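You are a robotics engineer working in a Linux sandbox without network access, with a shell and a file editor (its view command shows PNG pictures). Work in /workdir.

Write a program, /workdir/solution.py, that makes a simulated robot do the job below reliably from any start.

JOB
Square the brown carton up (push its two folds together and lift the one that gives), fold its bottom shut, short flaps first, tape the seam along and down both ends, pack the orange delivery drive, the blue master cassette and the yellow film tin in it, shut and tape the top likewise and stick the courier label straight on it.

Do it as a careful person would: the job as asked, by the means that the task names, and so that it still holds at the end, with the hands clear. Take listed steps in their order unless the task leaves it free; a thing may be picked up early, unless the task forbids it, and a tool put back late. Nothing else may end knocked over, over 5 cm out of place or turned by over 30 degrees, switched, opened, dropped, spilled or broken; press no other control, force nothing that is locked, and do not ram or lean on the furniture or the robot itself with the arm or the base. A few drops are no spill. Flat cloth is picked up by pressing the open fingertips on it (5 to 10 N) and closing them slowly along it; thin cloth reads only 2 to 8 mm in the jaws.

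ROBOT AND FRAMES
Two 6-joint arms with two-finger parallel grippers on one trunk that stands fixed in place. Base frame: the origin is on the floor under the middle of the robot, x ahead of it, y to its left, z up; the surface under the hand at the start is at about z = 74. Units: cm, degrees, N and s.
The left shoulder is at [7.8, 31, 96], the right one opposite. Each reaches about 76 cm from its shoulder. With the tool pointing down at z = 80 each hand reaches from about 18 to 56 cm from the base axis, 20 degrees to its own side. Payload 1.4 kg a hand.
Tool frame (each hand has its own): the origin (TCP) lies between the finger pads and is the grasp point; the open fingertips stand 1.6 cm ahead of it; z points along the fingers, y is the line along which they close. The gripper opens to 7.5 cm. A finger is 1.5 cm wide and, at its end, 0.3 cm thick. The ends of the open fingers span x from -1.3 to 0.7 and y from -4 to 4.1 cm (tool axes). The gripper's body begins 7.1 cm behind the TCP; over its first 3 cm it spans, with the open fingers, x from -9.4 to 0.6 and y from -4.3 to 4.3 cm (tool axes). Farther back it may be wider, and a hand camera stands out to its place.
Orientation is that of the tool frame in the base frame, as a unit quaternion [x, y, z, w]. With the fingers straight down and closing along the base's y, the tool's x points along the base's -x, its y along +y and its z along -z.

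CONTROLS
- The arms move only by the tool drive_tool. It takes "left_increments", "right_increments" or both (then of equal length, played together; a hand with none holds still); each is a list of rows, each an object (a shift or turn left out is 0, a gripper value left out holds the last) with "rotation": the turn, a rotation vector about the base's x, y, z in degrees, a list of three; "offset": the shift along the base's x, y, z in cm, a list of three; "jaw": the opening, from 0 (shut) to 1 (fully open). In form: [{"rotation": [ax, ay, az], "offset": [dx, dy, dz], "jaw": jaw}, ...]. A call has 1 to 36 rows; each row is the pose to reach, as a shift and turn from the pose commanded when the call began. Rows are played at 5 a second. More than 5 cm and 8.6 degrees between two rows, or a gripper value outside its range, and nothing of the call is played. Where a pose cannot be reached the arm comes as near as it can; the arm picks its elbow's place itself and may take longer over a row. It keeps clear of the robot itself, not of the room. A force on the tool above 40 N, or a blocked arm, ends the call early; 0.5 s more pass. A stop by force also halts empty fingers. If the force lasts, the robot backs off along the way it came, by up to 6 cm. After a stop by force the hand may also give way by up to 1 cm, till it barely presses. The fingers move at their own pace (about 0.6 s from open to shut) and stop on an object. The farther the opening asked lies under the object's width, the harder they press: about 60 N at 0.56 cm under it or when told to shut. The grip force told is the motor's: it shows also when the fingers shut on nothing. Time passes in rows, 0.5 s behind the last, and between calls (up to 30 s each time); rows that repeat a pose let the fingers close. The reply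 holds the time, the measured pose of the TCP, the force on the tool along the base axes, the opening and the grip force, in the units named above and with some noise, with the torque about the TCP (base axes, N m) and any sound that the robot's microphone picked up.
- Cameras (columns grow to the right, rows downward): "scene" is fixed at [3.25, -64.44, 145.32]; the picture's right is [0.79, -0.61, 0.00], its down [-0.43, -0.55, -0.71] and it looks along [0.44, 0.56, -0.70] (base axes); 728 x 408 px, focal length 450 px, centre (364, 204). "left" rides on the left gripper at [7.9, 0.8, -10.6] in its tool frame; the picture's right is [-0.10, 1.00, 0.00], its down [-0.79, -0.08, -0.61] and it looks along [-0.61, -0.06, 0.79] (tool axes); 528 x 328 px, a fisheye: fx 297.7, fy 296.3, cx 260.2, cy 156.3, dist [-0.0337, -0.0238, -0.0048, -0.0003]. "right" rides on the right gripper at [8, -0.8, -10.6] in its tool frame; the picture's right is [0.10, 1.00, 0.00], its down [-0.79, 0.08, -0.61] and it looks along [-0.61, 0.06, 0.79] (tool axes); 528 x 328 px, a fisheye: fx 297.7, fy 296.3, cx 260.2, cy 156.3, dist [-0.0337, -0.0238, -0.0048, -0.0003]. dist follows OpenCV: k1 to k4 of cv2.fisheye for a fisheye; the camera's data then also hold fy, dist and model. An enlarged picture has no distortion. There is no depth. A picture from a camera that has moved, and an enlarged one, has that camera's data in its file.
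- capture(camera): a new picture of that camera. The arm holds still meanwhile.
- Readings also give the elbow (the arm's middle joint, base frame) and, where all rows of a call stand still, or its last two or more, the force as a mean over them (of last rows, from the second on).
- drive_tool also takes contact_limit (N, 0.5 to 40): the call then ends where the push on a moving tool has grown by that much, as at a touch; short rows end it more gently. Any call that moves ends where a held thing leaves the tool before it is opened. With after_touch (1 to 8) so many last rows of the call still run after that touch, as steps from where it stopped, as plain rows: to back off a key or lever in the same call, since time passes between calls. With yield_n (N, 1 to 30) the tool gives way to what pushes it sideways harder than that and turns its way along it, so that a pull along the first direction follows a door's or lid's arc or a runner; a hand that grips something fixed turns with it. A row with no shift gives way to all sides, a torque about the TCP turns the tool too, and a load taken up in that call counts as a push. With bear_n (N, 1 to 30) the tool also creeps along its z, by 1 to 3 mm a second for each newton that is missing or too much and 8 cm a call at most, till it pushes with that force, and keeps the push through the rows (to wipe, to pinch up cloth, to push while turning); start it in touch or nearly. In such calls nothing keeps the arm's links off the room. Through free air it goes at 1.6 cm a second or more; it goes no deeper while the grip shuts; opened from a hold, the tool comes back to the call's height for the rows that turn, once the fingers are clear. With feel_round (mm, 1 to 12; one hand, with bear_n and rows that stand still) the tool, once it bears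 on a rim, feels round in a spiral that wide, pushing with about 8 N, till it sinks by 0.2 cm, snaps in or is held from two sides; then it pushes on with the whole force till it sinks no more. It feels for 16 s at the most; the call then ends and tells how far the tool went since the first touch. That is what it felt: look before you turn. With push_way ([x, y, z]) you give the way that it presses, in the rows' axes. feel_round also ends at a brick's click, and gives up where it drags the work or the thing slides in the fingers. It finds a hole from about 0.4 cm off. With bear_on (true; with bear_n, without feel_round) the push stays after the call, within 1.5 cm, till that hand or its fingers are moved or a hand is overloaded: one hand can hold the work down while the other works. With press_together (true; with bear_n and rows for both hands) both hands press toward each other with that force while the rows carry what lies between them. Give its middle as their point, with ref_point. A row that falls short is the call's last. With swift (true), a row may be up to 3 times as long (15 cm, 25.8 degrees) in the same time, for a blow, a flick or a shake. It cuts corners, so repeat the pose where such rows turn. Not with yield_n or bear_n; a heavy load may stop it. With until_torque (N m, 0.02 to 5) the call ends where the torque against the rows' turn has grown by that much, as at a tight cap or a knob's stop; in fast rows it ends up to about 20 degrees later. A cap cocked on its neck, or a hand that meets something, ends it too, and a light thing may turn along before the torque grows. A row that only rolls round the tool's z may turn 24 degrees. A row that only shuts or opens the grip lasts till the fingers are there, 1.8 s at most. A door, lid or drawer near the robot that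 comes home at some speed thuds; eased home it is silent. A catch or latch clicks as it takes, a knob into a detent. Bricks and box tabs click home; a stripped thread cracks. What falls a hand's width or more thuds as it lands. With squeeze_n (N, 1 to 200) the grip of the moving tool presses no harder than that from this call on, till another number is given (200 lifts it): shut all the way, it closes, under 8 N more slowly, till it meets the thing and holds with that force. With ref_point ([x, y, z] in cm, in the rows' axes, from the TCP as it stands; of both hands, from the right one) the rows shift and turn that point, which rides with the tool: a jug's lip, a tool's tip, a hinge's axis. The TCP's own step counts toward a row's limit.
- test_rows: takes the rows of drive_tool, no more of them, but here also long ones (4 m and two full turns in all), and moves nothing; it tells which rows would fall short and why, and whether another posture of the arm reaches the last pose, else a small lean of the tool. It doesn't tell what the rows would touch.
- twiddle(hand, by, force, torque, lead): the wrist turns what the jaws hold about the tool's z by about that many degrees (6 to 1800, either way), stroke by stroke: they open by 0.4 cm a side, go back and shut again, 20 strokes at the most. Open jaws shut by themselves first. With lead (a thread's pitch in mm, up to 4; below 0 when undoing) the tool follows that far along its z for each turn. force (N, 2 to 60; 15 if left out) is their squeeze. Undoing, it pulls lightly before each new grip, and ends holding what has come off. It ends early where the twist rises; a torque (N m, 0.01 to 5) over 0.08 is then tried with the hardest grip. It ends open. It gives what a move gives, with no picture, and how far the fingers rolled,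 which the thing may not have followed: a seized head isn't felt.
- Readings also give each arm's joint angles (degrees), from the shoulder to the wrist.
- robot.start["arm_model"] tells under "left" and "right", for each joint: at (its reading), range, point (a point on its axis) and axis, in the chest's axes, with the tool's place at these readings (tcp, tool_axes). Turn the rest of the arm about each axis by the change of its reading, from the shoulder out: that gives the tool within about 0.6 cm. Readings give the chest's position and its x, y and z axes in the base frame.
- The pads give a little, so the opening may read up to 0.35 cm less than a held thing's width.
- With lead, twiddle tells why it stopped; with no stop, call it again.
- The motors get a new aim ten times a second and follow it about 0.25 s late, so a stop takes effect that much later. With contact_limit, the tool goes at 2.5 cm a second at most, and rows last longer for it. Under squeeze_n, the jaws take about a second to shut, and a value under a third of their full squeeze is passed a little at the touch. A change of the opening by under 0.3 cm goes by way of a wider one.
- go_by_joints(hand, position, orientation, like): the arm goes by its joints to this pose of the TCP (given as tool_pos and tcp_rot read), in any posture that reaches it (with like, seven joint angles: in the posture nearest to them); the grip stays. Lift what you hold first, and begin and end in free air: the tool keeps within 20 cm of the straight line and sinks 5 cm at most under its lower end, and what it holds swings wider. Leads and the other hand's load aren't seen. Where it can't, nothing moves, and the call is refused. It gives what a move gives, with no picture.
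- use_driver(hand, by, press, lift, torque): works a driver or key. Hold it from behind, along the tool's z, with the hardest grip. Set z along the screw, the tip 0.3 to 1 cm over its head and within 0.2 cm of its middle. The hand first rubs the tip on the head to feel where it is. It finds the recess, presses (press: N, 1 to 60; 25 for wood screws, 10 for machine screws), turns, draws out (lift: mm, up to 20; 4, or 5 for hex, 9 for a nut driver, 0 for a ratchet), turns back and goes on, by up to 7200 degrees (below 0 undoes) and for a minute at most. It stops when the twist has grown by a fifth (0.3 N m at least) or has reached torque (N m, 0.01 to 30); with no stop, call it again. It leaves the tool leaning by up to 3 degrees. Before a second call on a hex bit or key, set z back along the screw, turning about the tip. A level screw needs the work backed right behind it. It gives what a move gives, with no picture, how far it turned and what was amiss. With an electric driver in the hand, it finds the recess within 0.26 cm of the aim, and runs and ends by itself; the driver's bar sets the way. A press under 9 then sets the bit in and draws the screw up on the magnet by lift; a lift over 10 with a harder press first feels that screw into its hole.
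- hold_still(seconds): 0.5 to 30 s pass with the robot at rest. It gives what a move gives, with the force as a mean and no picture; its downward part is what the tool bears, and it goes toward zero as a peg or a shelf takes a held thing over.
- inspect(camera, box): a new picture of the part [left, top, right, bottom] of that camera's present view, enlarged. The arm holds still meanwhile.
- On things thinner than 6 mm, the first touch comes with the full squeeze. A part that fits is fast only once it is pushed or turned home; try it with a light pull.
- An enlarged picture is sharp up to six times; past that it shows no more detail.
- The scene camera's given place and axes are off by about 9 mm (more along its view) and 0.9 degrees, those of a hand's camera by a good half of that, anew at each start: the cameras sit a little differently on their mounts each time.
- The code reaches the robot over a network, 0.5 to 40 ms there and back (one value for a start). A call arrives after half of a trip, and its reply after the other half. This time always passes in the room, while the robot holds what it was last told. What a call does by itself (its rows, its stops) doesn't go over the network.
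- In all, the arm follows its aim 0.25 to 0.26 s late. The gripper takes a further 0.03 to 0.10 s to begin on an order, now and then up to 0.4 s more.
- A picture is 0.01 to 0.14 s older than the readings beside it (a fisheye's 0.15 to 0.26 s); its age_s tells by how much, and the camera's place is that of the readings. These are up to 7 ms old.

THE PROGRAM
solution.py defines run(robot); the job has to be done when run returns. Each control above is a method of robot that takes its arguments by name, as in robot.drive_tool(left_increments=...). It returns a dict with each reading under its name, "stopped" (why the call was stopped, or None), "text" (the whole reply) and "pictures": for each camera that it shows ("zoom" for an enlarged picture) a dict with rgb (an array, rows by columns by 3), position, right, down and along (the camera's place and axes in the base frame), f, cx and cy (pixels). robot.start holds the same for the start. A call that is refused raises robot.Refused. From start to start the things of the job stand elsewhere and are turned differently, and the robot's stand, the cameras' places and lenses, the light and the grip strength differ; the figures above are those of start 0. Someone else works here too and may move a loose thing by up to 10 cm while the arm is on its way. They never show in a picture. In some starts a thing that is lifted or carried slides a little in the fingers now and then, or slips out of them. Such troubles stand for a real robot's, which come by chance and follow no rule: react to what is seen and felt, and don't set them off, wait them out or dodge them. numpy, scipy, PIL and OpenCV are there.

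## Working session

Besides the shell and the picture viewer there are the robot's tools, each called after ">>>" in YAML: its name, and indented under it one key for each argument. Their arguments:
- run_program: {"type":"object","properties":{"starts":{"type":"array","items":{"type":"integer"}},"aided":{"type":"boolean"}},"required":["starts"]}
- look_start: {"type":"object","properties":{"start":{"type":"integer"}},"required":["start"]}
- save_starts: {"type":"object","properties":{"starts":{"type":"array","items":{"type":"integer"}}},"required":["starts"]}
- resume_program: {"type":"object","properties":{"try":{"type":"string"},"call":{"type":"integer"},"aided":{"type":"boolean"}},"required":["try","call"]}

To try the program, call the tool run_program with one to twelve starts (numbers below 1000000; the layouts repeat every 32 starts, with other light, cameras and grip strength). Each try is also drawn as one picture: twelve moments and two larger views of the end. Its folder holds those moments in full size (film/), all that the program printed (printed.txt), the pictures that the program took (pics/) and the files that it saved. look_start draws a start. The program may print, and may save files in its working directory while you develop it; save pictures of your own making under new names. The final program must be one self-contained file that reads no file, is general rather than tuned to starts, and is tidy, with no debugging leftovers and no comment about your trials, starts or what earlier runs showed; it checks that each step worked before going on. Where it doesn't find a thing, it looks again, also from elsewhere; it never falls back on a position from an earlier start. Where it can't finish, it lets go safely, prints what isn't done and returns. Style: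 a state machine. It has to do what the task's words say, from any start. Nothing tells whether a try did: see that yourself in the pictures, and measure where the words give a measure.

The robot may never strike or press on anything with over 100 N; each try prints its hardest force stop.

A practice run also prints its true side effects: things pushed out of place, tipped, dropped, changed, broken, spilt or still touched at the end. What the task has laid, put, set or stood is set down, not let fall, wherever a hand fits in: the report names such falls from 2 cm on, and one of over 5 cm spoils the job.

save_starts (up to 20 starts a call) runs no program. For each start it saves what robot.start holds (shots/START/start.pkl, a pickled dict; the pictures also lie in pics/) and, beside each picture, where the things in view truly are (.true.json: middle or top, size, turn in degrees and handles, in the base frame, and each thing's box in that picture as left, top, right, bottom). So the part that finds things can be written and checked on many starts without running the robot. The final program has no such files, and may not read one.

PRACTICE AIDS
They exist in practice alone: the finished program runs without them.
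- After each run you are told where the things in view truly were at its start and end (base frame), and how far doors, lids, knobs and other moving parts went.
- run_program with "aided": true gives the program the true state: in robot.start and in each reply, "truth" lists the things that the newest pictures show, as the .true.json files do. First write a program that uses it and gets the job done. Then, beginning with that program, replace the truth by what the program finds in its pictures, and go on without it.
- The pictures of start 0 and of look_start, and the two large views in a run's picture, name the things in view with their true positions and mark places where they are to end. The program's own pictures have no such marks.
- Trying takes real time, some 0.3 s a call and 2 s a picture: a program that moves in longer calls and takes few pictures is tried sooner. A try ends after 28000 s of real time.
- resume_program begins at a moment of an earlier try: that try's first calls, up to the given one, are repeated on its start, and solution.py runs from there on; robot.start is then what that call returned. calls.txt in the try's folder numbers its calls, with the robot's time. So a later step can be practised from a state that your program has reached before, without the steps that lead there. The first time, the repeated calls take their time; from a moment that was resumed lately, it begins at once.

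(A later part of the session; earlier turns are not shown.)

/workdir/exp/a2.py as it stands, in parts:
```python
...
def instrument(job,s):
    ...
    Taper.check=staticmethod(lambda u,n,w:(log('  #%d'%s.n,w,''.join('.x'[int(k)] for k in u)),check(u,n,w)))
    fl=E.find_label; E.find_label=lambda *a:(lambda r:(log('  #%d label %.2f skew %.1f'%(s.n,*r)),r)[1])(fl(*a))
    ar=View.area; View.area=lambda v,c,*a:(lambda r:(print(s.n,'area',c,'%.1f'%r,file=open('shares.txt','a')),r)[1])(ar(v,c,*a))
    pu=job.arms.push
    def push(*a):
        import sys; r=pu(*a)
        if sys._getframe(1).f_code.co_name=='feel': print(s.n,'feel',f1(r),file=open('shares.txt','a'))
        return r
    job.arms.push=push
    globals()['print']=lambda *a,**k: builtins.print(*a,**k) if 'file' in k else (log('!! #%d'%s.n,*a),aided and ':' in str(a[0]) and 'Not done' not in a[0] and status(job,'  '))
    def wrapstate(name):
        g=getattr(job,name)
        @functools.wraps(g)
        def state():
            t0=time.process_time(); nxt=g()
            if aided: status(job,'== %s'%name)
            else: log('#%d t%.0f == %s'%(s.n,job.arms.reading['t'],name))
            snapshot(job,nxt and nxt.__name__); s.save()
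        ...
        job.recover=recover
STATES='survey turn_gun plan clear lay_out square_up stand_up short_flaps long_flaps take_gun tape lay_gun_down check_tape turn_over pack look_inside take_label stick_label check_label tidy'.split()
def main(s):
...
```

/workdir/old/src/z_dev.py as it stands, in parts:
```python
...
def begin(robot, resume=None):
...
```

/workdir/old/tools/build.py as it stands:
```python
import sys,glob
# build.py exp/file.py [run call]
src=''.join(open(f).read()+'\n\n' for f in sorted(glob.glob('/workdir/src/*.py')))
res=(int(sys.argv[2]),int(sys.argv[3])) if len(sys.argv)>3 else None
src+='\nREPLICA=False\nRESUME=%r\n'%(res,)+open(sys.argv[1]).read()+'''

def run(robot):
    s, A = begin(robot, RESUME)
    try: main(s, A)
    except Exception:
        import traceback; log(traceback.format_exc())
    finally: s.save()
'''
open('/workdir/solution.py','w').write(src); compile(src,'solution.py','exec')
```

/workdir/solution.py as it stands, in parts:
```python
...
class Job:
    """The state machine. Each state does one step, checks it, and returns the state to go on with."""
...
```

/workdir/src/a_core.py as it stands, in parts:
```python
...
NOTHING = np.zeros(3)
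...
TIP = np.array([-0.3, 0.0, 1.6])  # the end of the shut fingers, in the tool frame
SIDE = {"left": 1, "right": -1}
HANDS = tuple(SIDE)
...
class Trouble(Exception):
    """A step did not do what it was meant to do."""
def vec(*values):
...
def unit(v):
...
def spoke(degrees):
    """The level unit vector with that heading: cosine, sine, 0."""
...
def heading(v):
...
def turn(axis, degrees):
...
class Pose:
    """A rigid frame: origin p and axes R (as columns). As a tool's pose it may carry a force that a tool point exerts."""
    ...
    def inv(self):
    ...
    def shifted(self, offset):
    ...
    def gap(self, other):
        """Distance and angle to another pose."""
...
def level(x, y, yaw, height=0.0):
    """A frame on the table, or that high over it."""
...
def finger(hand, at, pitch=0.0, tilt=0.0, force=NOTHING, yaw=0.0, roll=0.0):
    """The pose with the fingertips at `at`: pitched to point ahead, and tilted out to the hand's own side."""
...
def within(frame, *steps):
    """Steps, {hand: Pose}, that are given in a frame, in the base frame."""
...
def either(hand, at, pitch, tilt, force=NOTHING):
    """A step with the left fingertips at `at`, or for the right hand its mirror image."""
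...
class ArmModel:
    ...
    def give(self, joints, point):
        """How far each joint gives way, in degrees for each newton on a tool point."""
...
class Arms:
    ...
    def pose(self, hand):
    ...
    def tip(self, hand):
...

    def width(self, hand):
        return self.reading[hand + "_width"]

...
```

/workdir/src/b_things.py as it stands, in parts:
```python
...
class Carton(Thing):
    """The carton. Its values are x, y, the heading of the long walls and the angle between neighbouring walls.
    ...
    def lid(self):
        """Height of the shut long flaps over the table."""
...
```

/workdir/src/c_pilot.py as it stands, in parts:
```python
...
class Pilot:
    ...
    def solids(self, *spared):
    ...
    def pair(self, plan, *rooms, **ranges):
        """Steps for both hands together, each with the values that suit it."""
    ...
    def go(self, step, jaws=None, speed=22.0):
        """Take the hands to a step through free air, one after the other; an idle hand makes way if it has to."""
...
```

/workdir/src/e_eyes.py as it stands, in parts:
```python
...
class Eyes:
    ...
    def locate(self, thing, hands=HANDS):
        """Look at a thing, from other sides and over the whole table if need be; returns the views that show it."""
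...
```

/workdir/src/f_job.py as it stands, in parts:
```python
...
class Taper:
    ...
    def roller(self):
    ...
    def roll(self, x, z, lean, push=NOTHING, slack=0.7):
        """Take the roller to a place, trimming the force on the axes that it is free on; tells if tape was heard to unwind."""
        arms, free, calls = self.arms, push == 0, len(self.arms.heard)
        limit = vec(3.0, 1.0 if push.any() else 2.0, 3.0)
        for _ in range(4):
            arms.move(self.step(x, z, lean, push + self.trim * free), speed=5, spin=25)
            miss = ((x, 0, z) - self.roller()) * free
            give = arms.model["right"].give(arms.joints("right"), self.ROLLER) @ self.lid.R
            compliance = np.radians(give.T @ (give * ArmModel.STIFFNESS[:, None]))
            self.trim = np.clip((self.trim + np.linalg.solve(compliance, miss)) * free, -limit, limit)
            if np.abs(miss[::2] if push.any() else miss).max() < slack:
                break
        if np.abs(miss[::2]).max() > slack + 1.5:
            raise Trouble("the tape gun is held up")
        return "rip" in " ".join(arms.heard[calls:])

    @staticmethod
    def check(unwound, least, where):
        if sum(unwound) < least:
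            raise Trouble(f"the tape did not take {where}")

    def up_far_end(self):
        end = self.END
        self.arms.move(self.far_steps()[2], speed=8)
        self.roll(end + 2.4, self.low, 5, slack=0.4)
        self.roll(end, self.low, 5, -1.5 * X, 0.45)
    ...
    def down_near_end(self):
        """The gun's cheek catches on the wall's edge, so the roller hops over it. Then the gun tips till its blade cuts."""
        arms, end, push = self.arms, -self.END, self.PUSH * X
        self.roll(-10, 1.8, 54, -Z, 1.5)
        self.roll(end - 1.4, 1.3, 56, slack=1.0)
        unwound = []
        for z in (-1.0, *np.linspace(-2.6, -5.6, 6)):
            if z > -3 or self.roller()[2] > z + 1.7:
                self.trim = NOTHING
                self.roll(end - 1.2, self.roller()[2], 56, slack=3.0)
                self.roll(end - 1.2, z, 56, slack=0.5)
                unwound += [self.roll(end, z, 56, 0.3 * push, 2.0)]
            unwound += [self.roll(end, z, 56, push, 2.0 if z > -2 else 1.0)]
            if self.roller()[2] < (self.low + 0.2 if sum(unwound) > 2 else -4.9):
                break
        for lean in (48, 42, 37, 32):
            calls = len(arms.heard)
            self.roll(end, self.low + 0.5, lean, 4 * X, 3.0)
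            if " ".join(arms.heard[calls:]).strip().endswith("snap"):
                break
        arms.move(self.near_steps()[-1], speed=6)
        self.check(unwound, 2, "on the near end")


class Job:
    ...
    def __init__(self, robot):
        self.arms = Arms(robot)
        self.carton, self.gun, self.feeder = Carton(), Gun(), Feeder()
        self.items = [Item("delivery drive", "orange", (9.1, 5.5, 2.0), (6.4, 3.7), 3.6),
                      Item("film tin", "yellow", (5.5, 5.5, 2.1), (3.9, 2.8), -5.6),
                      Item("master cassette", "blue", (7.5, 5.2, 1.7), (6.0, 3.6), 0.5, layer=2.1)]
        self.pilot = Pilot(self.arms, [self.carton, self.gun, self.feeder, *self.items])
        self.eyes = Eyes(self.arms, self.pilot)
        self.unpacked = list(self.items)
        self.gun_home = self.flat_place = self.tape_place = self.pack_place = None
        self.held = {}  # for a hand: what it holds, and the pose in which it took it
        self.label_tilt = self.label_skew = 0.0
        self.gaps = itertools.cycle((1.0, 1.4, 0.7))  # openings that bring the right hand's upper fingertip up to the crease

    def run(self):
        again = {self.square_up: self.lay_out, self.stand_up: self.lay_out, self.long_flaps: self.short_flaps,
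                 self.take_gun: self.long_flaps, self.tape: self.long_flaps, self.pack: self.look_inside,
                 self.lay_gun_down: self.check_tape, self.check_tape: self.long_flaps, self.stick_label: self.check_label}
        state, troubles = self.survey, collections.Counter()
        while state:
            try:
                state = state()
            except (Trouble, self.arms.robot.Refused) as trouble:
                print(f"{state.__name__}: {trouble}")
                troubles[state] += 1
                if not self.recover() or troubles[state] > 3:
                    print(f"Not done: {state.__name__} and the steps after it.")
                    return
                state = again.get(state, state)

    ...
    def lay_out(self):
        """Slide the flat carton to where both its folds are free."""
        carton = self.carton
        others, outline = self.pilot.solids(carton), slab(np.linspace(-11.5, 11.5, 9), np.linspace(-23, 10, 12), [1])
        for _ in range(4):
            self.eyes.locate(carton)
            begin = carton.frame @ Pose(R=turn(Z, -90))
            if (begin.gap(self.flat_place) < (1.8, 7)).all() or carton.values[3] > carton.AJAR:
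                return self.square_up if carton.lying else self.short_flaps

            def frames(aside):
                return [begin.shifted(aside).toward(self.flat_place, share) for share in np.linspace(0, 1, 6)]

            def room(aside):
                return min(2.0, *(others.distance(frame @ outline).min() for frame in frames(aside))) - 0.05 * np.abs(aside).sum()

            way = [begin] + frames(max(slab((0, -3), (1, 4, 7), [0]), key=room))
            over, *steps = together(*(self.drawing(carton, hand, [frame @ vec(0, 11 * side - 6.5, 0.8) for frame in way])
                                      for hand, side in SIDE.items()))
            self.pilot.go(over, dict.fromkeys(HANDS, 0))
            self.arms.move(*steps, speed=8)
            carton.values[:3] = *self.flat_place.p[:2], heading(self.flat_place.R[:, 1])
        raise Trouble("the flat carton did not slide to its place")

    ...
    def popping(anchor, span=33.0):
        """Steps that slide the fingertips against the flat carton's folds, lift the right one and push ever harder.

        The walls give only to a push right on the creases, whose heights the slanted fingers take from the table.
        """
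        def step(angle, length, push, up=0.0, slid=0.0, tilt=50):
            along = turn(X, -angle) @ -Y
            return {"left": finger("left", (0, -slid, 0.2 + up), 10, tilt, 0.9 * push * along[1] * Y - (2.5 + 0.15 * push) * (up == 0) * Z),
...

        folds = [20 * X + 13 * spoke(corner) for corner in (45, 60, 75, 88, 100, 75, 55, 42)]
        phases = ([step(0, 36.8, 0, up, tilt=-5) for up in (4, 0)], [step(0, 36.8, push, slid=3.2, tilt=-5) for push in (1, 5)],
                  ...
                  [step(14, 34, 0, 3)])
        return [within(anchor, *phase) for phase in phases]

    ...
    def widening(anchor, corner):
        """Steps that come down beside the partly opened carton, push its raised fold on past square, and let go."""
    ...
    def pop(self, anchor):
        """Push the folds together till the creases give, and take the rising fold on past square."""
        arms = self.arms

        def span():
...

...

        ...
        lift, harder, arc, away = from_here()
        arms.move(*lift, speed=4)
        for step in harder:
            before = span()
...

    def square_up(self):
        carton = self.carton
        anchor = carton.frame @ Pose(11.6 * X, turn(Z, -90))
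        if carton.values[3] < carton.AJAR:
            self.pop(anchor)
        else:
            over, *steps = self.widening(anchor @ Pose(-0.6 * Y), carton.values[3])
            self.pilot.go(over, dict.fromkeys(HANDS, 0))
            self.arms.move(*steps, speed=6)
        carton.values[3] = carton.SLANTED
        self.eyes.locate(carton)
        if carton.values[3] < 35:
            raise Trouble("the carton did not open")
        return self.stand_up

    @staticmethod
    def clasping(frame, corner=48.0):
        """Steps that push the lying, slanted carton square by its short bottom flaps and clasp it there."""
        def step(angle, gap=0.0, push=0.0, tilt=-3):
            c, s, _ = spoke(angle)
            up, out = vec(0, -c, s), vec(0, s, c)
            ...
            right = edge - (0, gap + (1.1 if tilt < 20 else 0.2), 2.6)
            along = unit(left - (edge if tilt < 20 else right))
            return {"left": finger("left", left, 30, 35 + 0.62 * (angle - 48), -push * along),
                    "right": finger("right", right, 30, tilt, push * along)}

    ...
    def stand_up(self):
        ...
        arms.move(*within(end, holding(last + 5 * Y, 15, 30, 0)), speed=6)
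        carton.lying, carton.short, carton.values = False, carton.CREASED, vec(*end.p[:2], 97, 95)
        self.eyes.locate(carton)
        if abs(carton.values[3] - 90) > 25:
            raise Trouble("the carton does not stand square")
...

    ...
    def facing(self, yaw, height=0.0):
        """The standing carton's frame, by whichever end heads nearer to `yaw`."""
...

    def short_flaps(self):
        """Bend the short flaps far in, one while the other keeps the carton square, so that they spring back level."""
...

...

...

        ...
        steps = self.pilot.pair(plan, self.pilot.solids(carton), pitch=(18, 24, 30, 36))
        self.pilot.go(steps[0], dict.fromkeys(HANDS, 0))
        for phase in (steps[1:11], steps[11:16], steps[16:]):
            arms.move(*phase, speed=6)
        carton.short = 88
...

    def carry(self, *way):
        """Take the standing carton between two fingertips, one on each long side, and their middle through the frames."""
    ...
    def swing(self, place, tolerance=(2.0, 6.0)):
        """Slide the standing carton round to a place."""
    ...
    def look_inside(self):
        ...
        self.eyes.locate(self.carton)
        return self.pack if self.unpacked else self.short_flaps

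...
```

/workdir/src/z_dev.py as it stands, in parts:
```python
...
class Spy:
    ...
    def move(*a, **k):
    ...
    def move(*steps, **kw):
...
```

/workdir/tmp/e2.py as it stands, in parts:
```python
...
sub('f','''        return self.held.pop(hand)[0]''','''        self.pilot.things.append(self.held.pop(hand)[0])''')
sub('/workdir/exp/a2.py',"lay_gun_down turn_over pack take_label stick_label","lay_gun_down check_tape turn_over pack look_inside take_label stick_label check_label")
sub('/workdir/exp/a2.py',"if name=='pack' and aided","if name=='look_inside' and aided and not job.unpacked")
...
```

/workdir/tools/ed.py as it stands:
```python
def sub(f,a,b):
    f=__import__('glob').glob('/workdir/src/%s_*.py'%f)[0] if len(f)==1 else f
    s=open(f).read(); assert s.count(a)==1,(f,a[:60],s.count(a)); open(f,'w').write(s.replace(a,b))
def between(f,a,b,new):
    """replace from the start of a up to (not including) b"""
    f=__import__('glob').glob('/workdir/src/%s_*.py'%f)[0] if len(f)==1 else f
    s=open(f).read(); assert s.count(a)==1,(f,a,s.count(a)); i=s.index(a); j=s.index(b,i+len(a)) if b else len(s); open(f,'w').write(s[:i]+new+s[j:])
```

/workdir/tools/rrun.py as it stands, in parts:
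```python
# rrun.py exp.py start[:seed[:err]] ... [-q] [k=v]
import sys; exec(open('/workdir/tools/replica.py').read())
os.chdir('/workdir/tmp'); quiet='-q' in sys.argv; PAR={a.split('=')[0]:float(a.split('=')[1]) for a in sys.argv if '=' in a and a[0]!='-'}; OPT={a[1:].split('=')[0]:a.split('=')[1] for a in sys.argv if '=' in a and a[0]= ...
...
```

```bash
cd /workdir && cat > /tmp/e1.py <<'E'
import sys; sys.path.insert(0,'/workdir/tools')
from ed import *
# pop
sub('f','itertools.cycle((1.0, 1.4, 0.7))','itertools.cycle((0.7, 0.5, 1.0))')
between('f','        folds = [20 * X + 13 * spoke(corner)','        return [within(anchor, *phase)','''        folds = [20 * X + 13 * spoke(corner) for corner in (45, 58, 50, 42)]
        phases = ([step(0, 36.8, 0, up, tilt=-5) for up in (4, 0)], [step(0, 36.8, push, slid=3.2, tilt=-5) for push in (1, 5)],
                  [step(angle, span, 5) for angle in (0, 2, 7, 12)], [step(12, span, push) for push in range(8, 25, 3)],
                  [step(heading(fold), np.linalg.norm(fold) + span - 33, push) for fold, push in zip(folds, (5, 5, 1, 0))],
                  [step(14, 34, 0, 3)])
''')
sub('f','"""Push the folds together till the creases give, and take the rising fold on past square."""','"""Push the folds together and lift the right one, till the creases give."""')
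sub('f','''        arms.move(*lift, speed=4)
        for step in harder:''','''        arms.move(*lift[:2], speed=0.6)
        arms.move(*lift[2:], speed=3)
        for step in harder:''')
between('f','    def square_up(self):','    @staticmethod\n    def clasping','''    def square_up(self):
        self.pop(self.carton.frame @ Pose(11.6 * X, turn(Z, -90)))
        self.check_opened(Carton.AJAR)
        return self.widen

    def widen(self):
        """Take the raised fold on past square, so that the carton springs back no more than it has to."""
        over, *steps = self.widening(self.carton.frame @ Pose(11 * X, turn(Z, -90)), self.carton.values[3])
        self.pilot.go(over, dict.fromkeys(HANDS, 0))
        self.arms.move(*steps, speed=6)
        self.check_opened(38)
        return self.stand_up

    def check_opened(self, least):
        self.carton.values[3] = Carton.SLANTED
        self.eyes.locate(self.carton)
        if self.carton.values[3] < least:
            raise Trouble("the carton did not open")

''')
sub('f','''            if (begin.gap(self.flat_place) < (1.8, 7)).all() or carton.values[3] > carton.AJAR:
                return self.square_up if carton.lying else self.short_flaps
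''','''            if carton.values[3] > carton.AJAR:
                return self.widen if carton.lying else self.short_flaps
            if (begin.gap(self.flat_place) < (1.8, 7)).all():
                return self.square_up
''')
# clasp
sub('f','''            along = unit(left - (edge if tilt < 20 else right))
            return {"left": finger("left", left, 30, 35 + 0.62 * (angle - 48), -push * along),
                    "right": finger("right", right, 30, tilt, push * along)}''','''            force = push / s * unit(left - (edge if tilt < 20 else right))
            return {"left": finger("left", left, 30, 35 + 0.62 * (angle - 48), -force - push * max(c, 0) * Z),
                    "right": finger("right", right, 30, tilt, force)}''')
sub('f','''        carton.lying, carton.short, carton.values = False, carton.CREASED, vec(*end.p[:2], 97, 95)
        self.eyes.locate(carton)
''','''        fallen, carton.values = carton.values, vec(*end.p[:2], 97, 95)
        carton.lying, carton.short = False, carton.CREASED
        try:
            self.eyes.locate(carton)
        except Trouble:
            carton.lying, carton.short, carton.values = True, 0, fallen
            raise
''')
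sub('f','''again = {self.square_up: self.lay_out, self.stand_up: self.lay_out, self.long_flaps: self.short_flaps,
                 self.take_gun: self.long_flaps, self.tape: self.long_flaps, self.pack: self.look_inside,
                 self.lay_gun_down: self.check_tape, self.check_tape: self.long_flaps, self.stick_label: self.check_label}''',
'''again = {self.square_up: self.lay_out, self.widen: self.lay_out, self.stand_up: self.lay_out,
                 self.short_flaps: self.spread_flaps, self.long_flaps: self.spread_flaps, self.take_gun: self.long_flaps,
                 self.tape: self.long_flaps, self.lay_gun_down: self.check_tape, self.check_tape: self.long_flaps,
                 self.pack: self.look_inside, self.stick_label: self.check_label}''')
# flaps
between('f','    def short_flaps(self):','    def carry(self','''    def fold(self, steps, stops, speed):
        """Fold a flap with each hand. At the stops the fingertips must have kept up, or they go back the way they came."""
        arms = self.arms
        self.pilot.go(steps[0], dict.fromkeys(HANDS, 0))
        for first, last in zip((0, *stops), stops):
            arms.move(*steps[first + 1:last + 1], speed=speed)
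            if arms.lag() > 3.5:
                arms.move(*({hand: pose.shifted(NOTHING) for hand, pose in step.items()} for step in steps[last::-1]), speed=speed)
                raise Trouble("a flap did not fold")

    def spread_flaps(self):
        """Ease the long flaps apart, since the short ones catch on a long flap that leans in."""
        carton = self.carton
        if carton.long:
            return self.long_flaps
        self.swing(level(*self.flat_place.p[:2], 80), (15.0, 35.0))
        frame = self.facing(80, carton.lid + 4.9)

        def plan(pitch, tilt):
            return [{hand: finger(hand, frame @ (side * y * Y + z * Z), pitch, tilt, side * push * frame.R[:, 1]) for hand, side in SIDE.items()}
                    for y, z, push in ((4, 4, 0), (4, 0, 0), (5.8, 0, 0), (7.3, 0, 3), (5.8, 0, 0), (4.5, 0, 0), (4.5, 4, 0))]

        over, *steps = self.pilot.steps(plan, self.pilot.solids(carton), pitch=(15, 25, 35), tilt=(30, 22, 38))
        self.pilot.go(over, dict.fromkeys(HANDS, 0))
        self.arms.move(*steps, speed=6)
        self.eyes.locate(carton)
        return self.short_flaps

    def short_flaps(self):
        """Bend the short flaps far in, one while the other keeps the carton square, so that they spring back level."""
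        carton = self.carton
        frame = self.facing(90, carton.waist + carton.SHORT_HINGE) @ Pose(R=turn(Z, -90))
        pushed = np.clip((frame.p - self.flat_place.p)[1], -2.5, 2.5) * (carton.short == carton.CREASED)

        def plan(hand, pitch, tilt):
            rest = min(carton.short + 11 * SIDE[hand] * pushed, 50)  # in creasing, the carton went toward the flap that gave more

            def on(angle, push=0.0, gap=0.0):
                c, s, _ = spoke(angle)
                normal = vec(0, c, s)
                at = vec(-1.2, 10.17 - 5.6 * s, 5.6 * c) + (0.4 + gap) * normal
                return either(hand, at, pitch, np.interp(angle, (25, 90, 155), (tilt, 18, 7)), -push * normal)

            fold = [on(angle, min(0.25 * (angle - rest), 5.5)) for angle in np.linspace(rest, 120, 8)]
            bend, wait = [on(138, 5.5), on(156, 6), on(156, 6), on(138, 4), on(120, 2.5)], [on(120, 4)] * 5
            return within(frame, on(rest, 0, 3), *fold, *(bend + wait if hand == "left" else wait + bend), on(95), on(75), on(75, 0, 9))

        steps = self.pilot.pair(plan, self.pilot.solids(carton), tilt=(40, 30, 20), pitch=(16, 20))
        self.fold(steps, (4, 10, 15), 6)
        self.arms.move(*steps[16:], speed=6)
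        carton.short = 88
        self.eyes.locate(carton)
        return self.long_flaps

''')
sub('f','''        self.pilot.go(steps[0], dict.fromkeys(HANDS, 0))
        arms.move(*steps[1:], speed=4)
        if any((lid.inv()''','''        self.fold(steps, (5, 8), 4)
        if any((lid.inv()''')
sub('f','return self.pack if self.unpacked else self.short_flaps','return self.pack if self.unpacked else self.spread_flaps')
sub('a','''    def width(self, hand):''','''    def lag(self):
        """How far fingertips are from where they are meant to be."""
        return max(np.linalg.norm(self.tip(hand) - self.aim[hand] @ TIP) for hand in HANDS)

    def width(self, hand):''')
# near end
sub('f','''        if np.abs(miss[::2]).max() > slack + 1.5:''','''        if np.abs(miss[::2]).max() > 4.5:''')
between('f','        unwound = []\n        for z in (-1.0','            unwound += [self.roll(end, z, 56, push','''        unwound, wall = [], end
        for z in (-1.0, *np.linspace(-2.6, -5.6, 6)):
            if z > -3 or self.roller()[2] > z + 1.7:
                self.trim, out = NOTHING, wall - (1.2 if z > -3 else 1.6)
                self.roll(out, self.roller()[2], 56, slack=3.0)
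                self.roll(out, z, 56, slack=0.5)
                unwound += [self.roll(end, z, 56, 0.3 * push, 2.0)]
                wall = np.clip(self.roller()[0], end - 1.5, wall)
''')
sub('/workdir/exp/a2.py','square_up stand_up short_flaps','square_up widen stand_up spread_flaps short_flaps')
sub('/workdir/exp/a2.py','    job.arms.push=push\n','''    job.arms.push=push; lg=job.arms.lag
    job.arms.lag=lambda:(lambda r:(print(s.n,'lag %.1f'%r,file=open('shares.txt','a')),r)[1])(lg())
''')
E
python3 /tmp/e1.py && cat exp/r5.py | head -30 && python3 tools/rrun.py exp/r5.py -q 4:1 4:2 4:3 4:4 4:5 4:6 4:7 4:8 2>&1 | cut -c1-170 | tail -20
```

```text
def main(s):
    job=Job(s); E=job.eyes; R=s._r; lay=R.lay; m=R.m; c=job.carton; th=float(OPT.get('th',42))
    def measure(thing,hands=None): thing.values=true_values(s.T,s.fresh,thing)
    for t in all_things(job): measure(t)
    E.locate=measure; job.flat_place=level(44,-3,0)
    for k,t in enumerate(job.items):
        b=m.body(TRUE_NAME[t.name]); R.d.qpos[m.jnt_qposadr[b.jntadr[0]]:][:2]=(.45,.5+.12*k)
    R.put(level(44,-5,90)@Pose(.4*Z,turn(X,90))@Pose(6.5*spoke(180-th)),th); s.hold_still(seconds=.1)
    for t in all_things(job): measure(t)
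    t0=c.values[3]; c.values+=R.rng.normal(0,1,4)*(.4,.3,.7,.7)
    trace_moves(job,OPT.get('t','').split(','))
    try: job.stand_up()
    finally: log('!%.0f'%t0,s.carton()[4:])
4:1 !39 52.5,-3.1,85.4 y-1 r0 p-180 th83 bot 36/34/-2/-1
4:2 !39 44.3,-2.0,85.4 y14 r0 p-180 th83 bot 37/26/-2/0
4:3 !39 43.6,-2.8,85.4 y9 r0 p-180 th81 bot 28/23/-1/-1
4:4 !39 43.9,-3.0,85.4 y1 r0 p-180 th83 bot 5/4/0/0
4:5 !40 45.5,-3.5,85.4 y2 r-0 p-180 th83 bot 27/34/0/-1
4:6 !39 44.4,-2.7,85.4 y5 r0 p-180 th82 bot 33/26/-2/-1
4:7 !40 51.2,-4.5,85.4 y-2 r-0 p-180 th82 bot 22/35/0/-2
4:8 !39 43.4,-2.8,85.4 y-2 r-0 p180 th89 bot 9/0/0/0
```

```bash
cd /workdir && python3 - <<'E'
import sys; sys.path.insert(0,'/workdir/tools')
from ed import *
sub('f','return self.widen if carton.lying else self.short_flaps','return self.widen if carton.lying else self.spread_flaps')
E
(python3 tools/rrun.py exp/r5.py -q -th=52 4:1 4:2 4:3 4:4 4:5 4:6 4:7 4:8 2>&1 | cut -c1-170 | tail -20) ; time python3 tools/rrun.py exp/r1.py -q 4 2>&1 | cut -c1-170 | tail -22
```

```text
4:1 !50 44.1,-1.1,85.4 y14 r0 p-180 th84 bot 43/25/-2/0
4:2 !50 43.4,-1.3,85.4 y10 r0 p-180 th83 bot 44/27/-3/0
4:3 !50 43.7,-2.9,85.4 y8 r0 p-180 th81 bot 24/23/-1/-1
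4:4 !50 43.5,-3.0,85.4 y-0 r0 p-180 th85 bot 3/0/0/0
4:5 !50 43.5,-3.1,85.4 y5 r-0 p-180 th82 bot 22/25/0/-1
4:6 !50 43.3,-1.9,85.4 y9 r0 p-180 th82 bot 40/28/-3/-1
4:7 !50 43.6,-3.4,85.4 y3 r-0 p-180 th82 bot 14/19/0/0
4:8 !50 45.4,-2.9,85.4 y2 r0 p-180 th83 bot 17/13/0/0
4 ROOM -8.9 turn_gun.plan {'yaw': 3.0, 'nearer': 0, 'aside': -38.0} ; #357 stopped: force stop right q[-23.  42.  98.  16.  70. -39.] ; ! Trouble('force stop right q[-23.
real	1m5.337s
user	1m5.753s
sys	0m0.278s
```

```bash
cd /workdir && cat exp/r1.py | cut -c1-200 | head -40; sed -n 1,40p tools/rrun.py | cut -c1-200
```

```text
def main(s):
    job=Job(s); E=job.eyes; R=s._r; lay=R.lay; m=R.m
    def measure(thing,hands=None): thing.values=true_values(s.T,s.fresh,thing); return True
    V=type('V',(),dict(area=lambda *a:9)); E.look=lambda c:[V()]; E.find_label=lambda *a:(1,0); Taper.sight=lambda *a:None; Taper.check=staticmethod(lambda *a:None)
    def survey(*a):
        for t in all_things(job): measure(t)
        E.front=lay['table'][0]
    sh=R.T0.get('yellow t-shirt',{}).get('centre',[lay['table'][0]+26,56.3])
    def bare(p): return np.min([p[...,0]-lay['table'][0],lay['table'][0]+41-p[...,0],np.maximum(sh[1]-10-p[...,1],sh[0]-14-p[...,0])],0)
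    E.measure,E.survey,E.bare_table=measure,survey,bare
    trace_moves(job,OPT.get('t','').split(','))
    def drag(item,way):
        b=m.body(TRUE_NAME[item.name]); R.d.qpos[m.jnt_qposadr[b.jntadr[0]]:][:2]=way[-1][:2]/100; s.hold_still(seconds=.1); measure(item)
    job.drag=drag
    tape=job.tape
    def square_up():
        c=job.carton; R.put(c.frame@Pose(.4*Z,turn(X,90))@Pose(6.5*spoke(132)),48); s.hold_still(seconds=.1); measure(c); E.locate(c); return job.stand_up
    job.square_up=square_up
    def taped():
        for w in('left','right','front','back'):
            j=w+(' top flap' if job.carton.floored else ' bottom flap')
            if w in('front','back'): m.joint(j).range[:]=(1.555,1.575)
        q=R.d.joint('left wall').qpos[0]; m.joint('left wall').range[:]=(q-.01,q+.01)
        return tape()
    job.tape=taped
    def until(job,name):
        if name=='plan': log('  flat',f1(job.flat_place.p[:2]),'tape',f1(job.tape_place.p[:2]),'%.0f'%heading(job.tape_place.R[:,0]),'pack',f1(job.pack_place.p[:2]),'%.0f'%heading(job.pack_place.R[:,0
        if name=='clear': log('  ',[f1(t.values[:2],0) for t in job.items])
        if name=='pack':
            B,_=true_box(s.T); log('  ',[f1(B.inv()@s.T[TRUE_NAME[t.name]]['centre'])+' t%.0f'%s.T[TRUE_NAME[t.name]]['tilt'] for t in job.items if t not in job.unpacked])
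        if name in OPT.get('v','').split(','): snap(s,true_box(s.T)[0].p,25)
        return name==OPT.get('u')
    drive(job,job.survey,until); log('! done t%.0f n%d'%(job.arms.reading['t'],s.n))
# rrun.py exp.py start[:seed[:err]] ... [-q] [k=v]
import sys; exec(open('/workdir/tools/replica.py').read())
os.chdir('/workdir/tmp'); quiet='-q' in sys.argv; PAR={a.split('=')[0]:float(a.split('=')[1]) for a in sys.argv if '=' in a and a[0]!='-'}; OPT={a[1:].split('=')[0]:a.split('=')[1] for a in sys.argv i
OUT=[]
def log(*a): OUT.append(' '.join(str(x) for x in a))
def snap(s,c,cm=22,az=-150,el=25):
    if not quiet: s._r.view(c,az,el,span=cm*1.2)
RESUME=None; REPLICA=True
exec(compile(open('/workdir/'+sys.argv[1]).read(),sys.argv[1],'exec'))
def one(a):
    OUT.clear(); v=a.split(':'); R=Replica(int(v[0]),int(v[1]) if len(v)>1 else 0,float(v[2]) if len(v)>2 else float(len(v)>1),**PAR)
    s=Spy(R)
    try: main(s)
    except Exception as e:
        import traceback; log('!',repr(e),['%s:%d'%(f.name,f.lineno) for f in traceback.extract_tb(sys.exc_info()[2])[3:]])
    if R.frames: mont(R.frames,'/workdir/tmp/a.png',cols=min(4,len(R.frames)))
    return '\n'.join(['== %s %s'%(a,' '.join('%s %.3g'%kv for kv in R.P.items()))]+OUT) if not quiet else a+' '+' ; '.join(l.strip() for l in OUT if l.startswith('!') or 'stopped' in l or ('-h' in sys
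import multiprocessing as mp
with mp.Pool(2) as p:
    for o in p.imap(one,[a for a in sys.argv[2:] if a[0].isdigit()]): print(o,flush=True)
```

```bash
cd /workdir
python3 tools/build.py exp/a2.py -r=4 && python3 -m pyflakes solution.py 2>/dev/null | head
```

```text
(no output)
```

>>> run_program:
  starts: [32,33,36,37,38,39,40,41,42,43,66,67]
  aided: true

```text
start 32: the program ran to its end; ended at 921 s after 647 calls; force stops 0; side effects: none; picture: runs/076_start32/film.png
truly, at the start (base frame, cm): brown carton middle [39.5, -16.2, 74.2], turned -121.0 degrees; orange delivery drive middle [34.5, 9.1, 75.0], turned -132.0 degrees; brown carton inside top [35.9, -14.0, 80.8], turned -121.0 degrees; blue master cassette middle [55.0, -1.7, 74.8], turned 68.0 degrees; yellow film tin middle [45.7, 2.4, 75.0], turned -41.0 degrees; courier label middle [58.1, 12.9, 81.5], turned -97.0 degrees; brown carton back wall middle [32.8, -27.3, 75.0], turned to 178.0 degrees (shut 90.0, open 0.0); brown carton back bottom flap middle [25.9, -23.1, 75.0], turned to 0.0 degrees (shut 90.0, open 0.0); yellow t-shirt middle [47.8, 56.3, 77.2], its own corners (two of the hem, then the upper outer ends) [[45.4, 53.6, 74.1], [46.4, 59.4, 74.1], [44.9, 65.4, 74.1], [52.4, 51.6, 74.1]], the middle of its top edge [49.0, 58.0, 79.8], 20% lying open; brown carton right bottom flap middle [24.4, -26.4, 74.4], turned to -0.0 degrees (shut 90.0, open 0.0); brown carton front bottom flap middle [32.6, -12.0, 74.2], turned to 0.0 degrees (shut 90.0, open 0.0); brown carton back top flap middle [39.8, -31.5, 75.0], turned to 0.0 degrees (shut 90.0, open 0.0); brown carton left wall middle [41.3, -13.2, 74.8], turned to 2.0 degrees (shut 90.0, open 0.0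); brown carton left bottom flap middle [34.7, -9.2, 74.8], turned to 0.0 degrees (shut 90.0, open 0.0); brown carton front top flap middle [46.5, -20.4, 74.2], turned to 0.0 degrees (shut 90.0, open 0.0); brown carton left top flap middle [48.0, -17.2, 74.8], turned to 0.0 degrees (shut 90.0, open 0.0)
truly, at the end (base frame, cm): brown carton middle [46.1, 2.1, 79.0], turned -27.0 degrees; courier label middle [44.2, -4.3, 84.0], turned -116.0 degrees; red tape gun middle [42.4, -44.4, 76.9], turned 6.0 degrees; brown carton back wall middle [40.7, -10.1, 79.0], turned to 93.0 degrees (shut 90.0, open 0.0); yellow t-shirt middle [47.4, 56.2, 76.6], its own corners (two of the hem, then the upper outer ends) [[45.2, 53.6, 74.2], [46.3, 59.5, 74.1], [44.9, 65.5, 74.1], [52.1, 51.4, 74.1]], the middle of its top edge [48.1, 58.1, 78.3], 20% lying open; brown carton back top flap middle [42.2, -7.2, 83.8], turned to 90.2 degrees (shut 90.0, open 0.0); brown carton left top flap middle [37.3, -0.8, 83.4], turned to 90.2 degrees (shut 90.0, open 0.0); brown carton right wall middle [52.5, -8.6, 79.0], turned to 87.0 degrees (shut 90.0, open 0.0); brown carton front top flap middle [44.6, -0.9, 83.8], turned to 90.3 degrees (shut 90.0, open 0.0); brown carton left wall middle [34.3, 0.5, 79.0], turned to 87.0 degrees (shut 90.0, open 0.0); label feeder middle [61.4, 12.5, 77.7], turned -97.0 degrees; carton leaflet middle [72.9, -21.5, 87.3], turned -90.0 degrees
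truly, parts that move: brown carton back wall turns from 90 (shut) to 0 (open) degrees: 178 at the start, 87.3 to 178 on the way, 93 at the end; brown carton back bottom flap turns from 90 (shut) to 0 (open) degrees: 0 at the start, -0.7 to 90.8 on the way, 90 at the end; brown carton right bottom flap turns from 90 (shut) to 0 (open) degrees: -0 at the start, -0 to 157.7 on the way, 89.9 at the end; brown carton front bottom flap turns from 90 (shut) to 0 (open) degrees: 0 at the start, -2.4 to 90.8 on the way, 90.2 at the end; brown carton back top flap turns from 90 (shut) to 0 (open) degrees: 0 at the start, -1.4 to 90.5 on the way, 90.2 at the end; brown carton left wall turns from 90 (shut) to 0 (open) degrees: 2 at the start, 2 to 92.7 on the way, 87 at the end; brown carton left bottom flap turns from 90 (shut) to 0 (open) degrees: 0 at the start, 0 to 159.5 on the way, 89.6 at the end; brown carton front top flap turns from 90 (shut) to 0 (open) degrees: 0 at the start, -1.3 to 90.4 on the way, 90.3 at the end

start 33: the program ran to its end; ended at 802 s after 563 calls; force stops 0; side effects: none; picture: runs/076_start33/film.png
truly, at the start (base frame, cm): brown carton middle [38.0, -11.9, 74.2], turned -103.0 degrees; orange delivery drive middle [31.9, 6.8, 75.0], turned -97.0 degrees; brown carton inside top [33.9, -11.0, 80.8], turned -103.0 degrees; blue master cassette middle [43.5, 7.5, 74.8], turned 37.0 degrees; yellow film tin middle [38.3, 23.0, 75.0], turned -98.0 degrees; courier label middle [58.1, 11.6, 81.5], turned -97.0 degrees; brown carton left bottom flap middle [31.2, -6.8, 74.8], turned to 0.0 degrees (shut 90.0, open 0.0); brown carton front bottom flap middle [30.0, -10.1, 74.2], turned to 0.0 degrees (shut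 90.0, open 0.0); brown carton left wall middle [38.7, -8.5, 74.8], turned to 2.0 degrees (shut 90.0, open 0.0); brown carton back bottom flap middle [27.2, -22.8, 75.0], turned to 0.0 degrees (shut 90.0, open 0.0); brown carton back wall middle [35.1, -24.6, 75.0], turned to 178.0 degrees (shut 90.0, open 0.0); brown carton left top flap middle [46.3, -10.2, 74.8], turned to 0.0 degrees (shut 90.0, open 0.0); brown carton right bottom flap middle [26.8, -26.3, 74.4], turned to -0.0 degrees (shut 90.0, open 0.0); brown carton front top flap middle [45.9, -13.7, 74.2], turned to 0.0 degrees (shut 90.0, open 0.0); brown carton right wall middle [34.3, -28.0, 74.4], turned to 2.0 degrees (shut 90.0, open 0.0); brown carton back top flap middle [43.1, -26.4, 75.0], turned to 0.0 degrees (shut 90.0, open 0.0)
truly, at the end (base frame, cm): brown carton middle [45.7, 2.0, 79.0], turned -25.0 degrees; courier label middle [43.7, -4.3, 84.0], turned -116.0 degrees; red tape gun middle [44.0, -42.5, 76.9], turned 3.0 degrees; brown carton back wall middle [40.6, -10.4, 79.0], turned to 93.0 degrees (shut 90.0, open 0.0); yellow t-shirt middle [47.8, 56.3, 77.2], its own corners (two of the hem, then the upper outer ends) [[45.4, 53.6, 74.1], [46.4, 59.4, 74.1], [44.9, 65.4, 74.1], [52.4, 51.6, 74.1]], the middle of its top edge [49.0, 57.9, 79.8], 20% lying open; brown carton back top flap middle [42.0, -7.4, 83.8], turned to 90.3 degrees (shut 90.0, open 0.0); brown carton right top flap middle [49.3, -7.2, 83.4], turned to 90.1 degrees (shut 90.0, open 0.0); brown carton back bottom flap middle [42.0, -7.4, 74.2], turned to 90.0 degrees (shut 90.0, open 0.0); brown carton left top flap middle [37.0, -1.1, 83.4], turned to 90.1 degrees (shut 90.0, open 0.0); brown carton right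 wall middle [52.3, -8.5, 79.0], turned to 87.0 degrees (shut 90.0, open 0.0); brown carton front top flap middle [44.2, -1.0, 83.8], turned to 90.4 degrees (shut 90.0, open 0.0); brown carton left wall middle [33.9, 0.1, 79.0], turned to 87.0 degrees (shut 90.0, open 0.0); label feeder middle [61.4, 11.2, 77.7], turned -97.0 degrees; carton leaflet middle [72.9, -21.5, 87.3], turned -90.0 degrees
truly, parts that move: brown carton left bottom flap turns from 90 (shut) to 0 (open) degrees: 0 at the start, 0 to 159.2 on the way, 89.6 at the end; brown carton front bottom flap turns from 90 (shut) to 0 (open) degrees: 0 at the start, -2.3 to 90.8 on the way, 90.6 at the end; brown carton left wall turns from 90 (shut) to 0 (open) degrees: 2 at the start, 2 to 92.8 on the way, 87 at the end; brown carton back bottom flap turns from 90 (shut) to 0 (open) degrees: 0 at the start, -1.5 to 90.8 on the way, 90 at the end; brown carton back wall turns from 90 (shut) to 0 (open) degrees: 178 at the start, 87.2 to 178 on the way, 93 at the end; brown carton left top flap turns from 90 (shut) to 0 (open) degrees: 0 at the start, 0 to 158.8 on the way, 90.1 at the end; brown carton right bottom flap turns from 90 (shut) to 0 (open) degrees: -0 at the start, -0 to 157.8 on the way, 89.9 at the end; brown carton front top flap turns from 90 (shut) to 0 (open) degrees: 0 at the start, -1.4 to 90.4 on the way, 90.4 at the end

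start 36: the program ran to its end; ended at 972 s after 716 calls; force stops 0; side effects: none; picture: runs/076_start36/film.png
truly, at the start (base frame, cm): brown carton middle [46.0, -0.9, 74.2], turned -86.0 degrees; orange delivery drive middle [39.8, 16.9, 75.0], turned -102.0 degrees; brown carton inside top [41.8, -1.2, 80.8], turned -86.0 degrees; blue master cassette middle [61.8, 4.5, 74.8], turned -85.0 degrees; yellow film tin middle [60.2, 14.8, 75.0], turned -172.0 degrees; courier label middle [68.3, 21.5, 81.5], turned -88.0 degrees; brown carton back bottom flap middle [38.8, -14.4, 75.0], turned to 0.0 degrees (shut 90.0, open 0.0); brown carton right bottom flap middle [39.5, -17.9, 74.4], turned to -0.0 degrees (shut 90.0, open 0.0); brown carton front bottom flap middle [37.8, -1.5, 74.2], turned to 0.0 degrees (shut 90.0, open 0.0); brown carton left bottom flap middle [38.0, 2.0, 74.8], turned to 0.0 degrees (shut 90.0, open 0.0); brown carton back wall middle [46.9, -13.8, 75.0], turned to 178.0 degrees (shut 90.0, open 0.0); brown carton right wall middle [47.2, -17.4, 74.4], turned to 2.0 degrees (shut 90.0, open 0.0); brown carton left wall middle [45.7, 2.6, 74.8], turned to 2.0 degrees (shut 90.0, open 0.0); brown carton back top flap middle [55.0, -13.2, 75.0], turned to 0.0 degrees (shut 90.0, open 0.0); brown carton front top flap middle [54.1, -0.3, 74.2], turned to 0.0 degrees (shut 90.0, open 0.0); brown carton left top flap middle [53.4, 3.2, 74.8], turned to 0.0 degrees (shut 90.0, open 0.0)
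truly, at the end (base frame, cm): brown carton middle [41.8, -10.7, 79.0], turned 153.0 degrees; courier label middle [45.0, -5.1, 84.0], turned -121.0 degrees; red tape gun middle [52.5, -40.6, 76.9], turned 5.0 degrees; brown carton front top flap middle [43.3, -7.8, 83.8], turned to 90.2 degrees (shut 90.0, open 0.0); brown carton right top flap middle [38.5, -1.4, 83.3], turned to 92.5 degrees (shut 90.0, open 0.0); brown carton left wall middle [53.7, -9.2, 79.0], turned to 87.0 degrees (shut 90.0, open 0.0); brown carton back top flap middle [45.8, -1.5, 83.8], turned to 90.3 degrees (shut 90.0, open 0.0); yellow t-shirt middle [57.8, 61.3, 77.2], its own corners (two of the hem, then the upper outer ends) [[55.4, 58.6, 74.1], [56.4, 64.4, 74.1], [54.9, 70.4, 74.1], [62.4, 56.6, 74.1]], the middle of its top edge [59.0, 63.0, 79.8], 20% lying open; brown carton right wall middle [35.4, 0.0, 79.0], turned to 87.0 degrees (shut 90.0, open 0.0); brown carton back wall middle [47.2, 1.5, 79.0], turned to 93.0 degrees (shut 90.0, open 0.0)
truly, parts that move: brown carton back bottom flap turns from 90 (shut) to 0 (open) degrees: 0 at the start, -1.7 to 91 on the way, 90.2 at the end; brown carton right bottom flap turns from 90 (shut) to 0 (open) degrees: -0 at the start, -0 to 158.4 on the way, 92.6 at the end; brown carton front bottom flap turns from 90 (shut) to 0 (open) degrees: 0 at the start, -3.3 to 91 on the way, 90 at the end; brown carton left bottom flap turns from 90 (shut) to 0 (open) degrees: 0 at the start, 0 to 159.7 on the way, 89.8 at the end; brown carton back wall turns from 90 (shut) to 0 (open) degrees: 178 at the start, 91.3 to 178 on the way, 93 at the end; brown carton right wall turns from 90 (shut) to 0 (open) degrees: 2 at the start,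 2 to 88.7 on the way, 87 at the end; brown carton left wall turns from 90 (shut) to 0 (open) degrees: 2 at the start, 2 to 88.7 on the way, 87 at the end; brown carton back top flap turns from 90 (shut) to 0 (open) degrees: 0 at the start, -1.3 to 90.5 on the way, 90.3 at the end

start 37: the program ran to its end; ended at 796 s after 592 calls; force stops 0; side effects: none; picture: runs/076_start37/film.png
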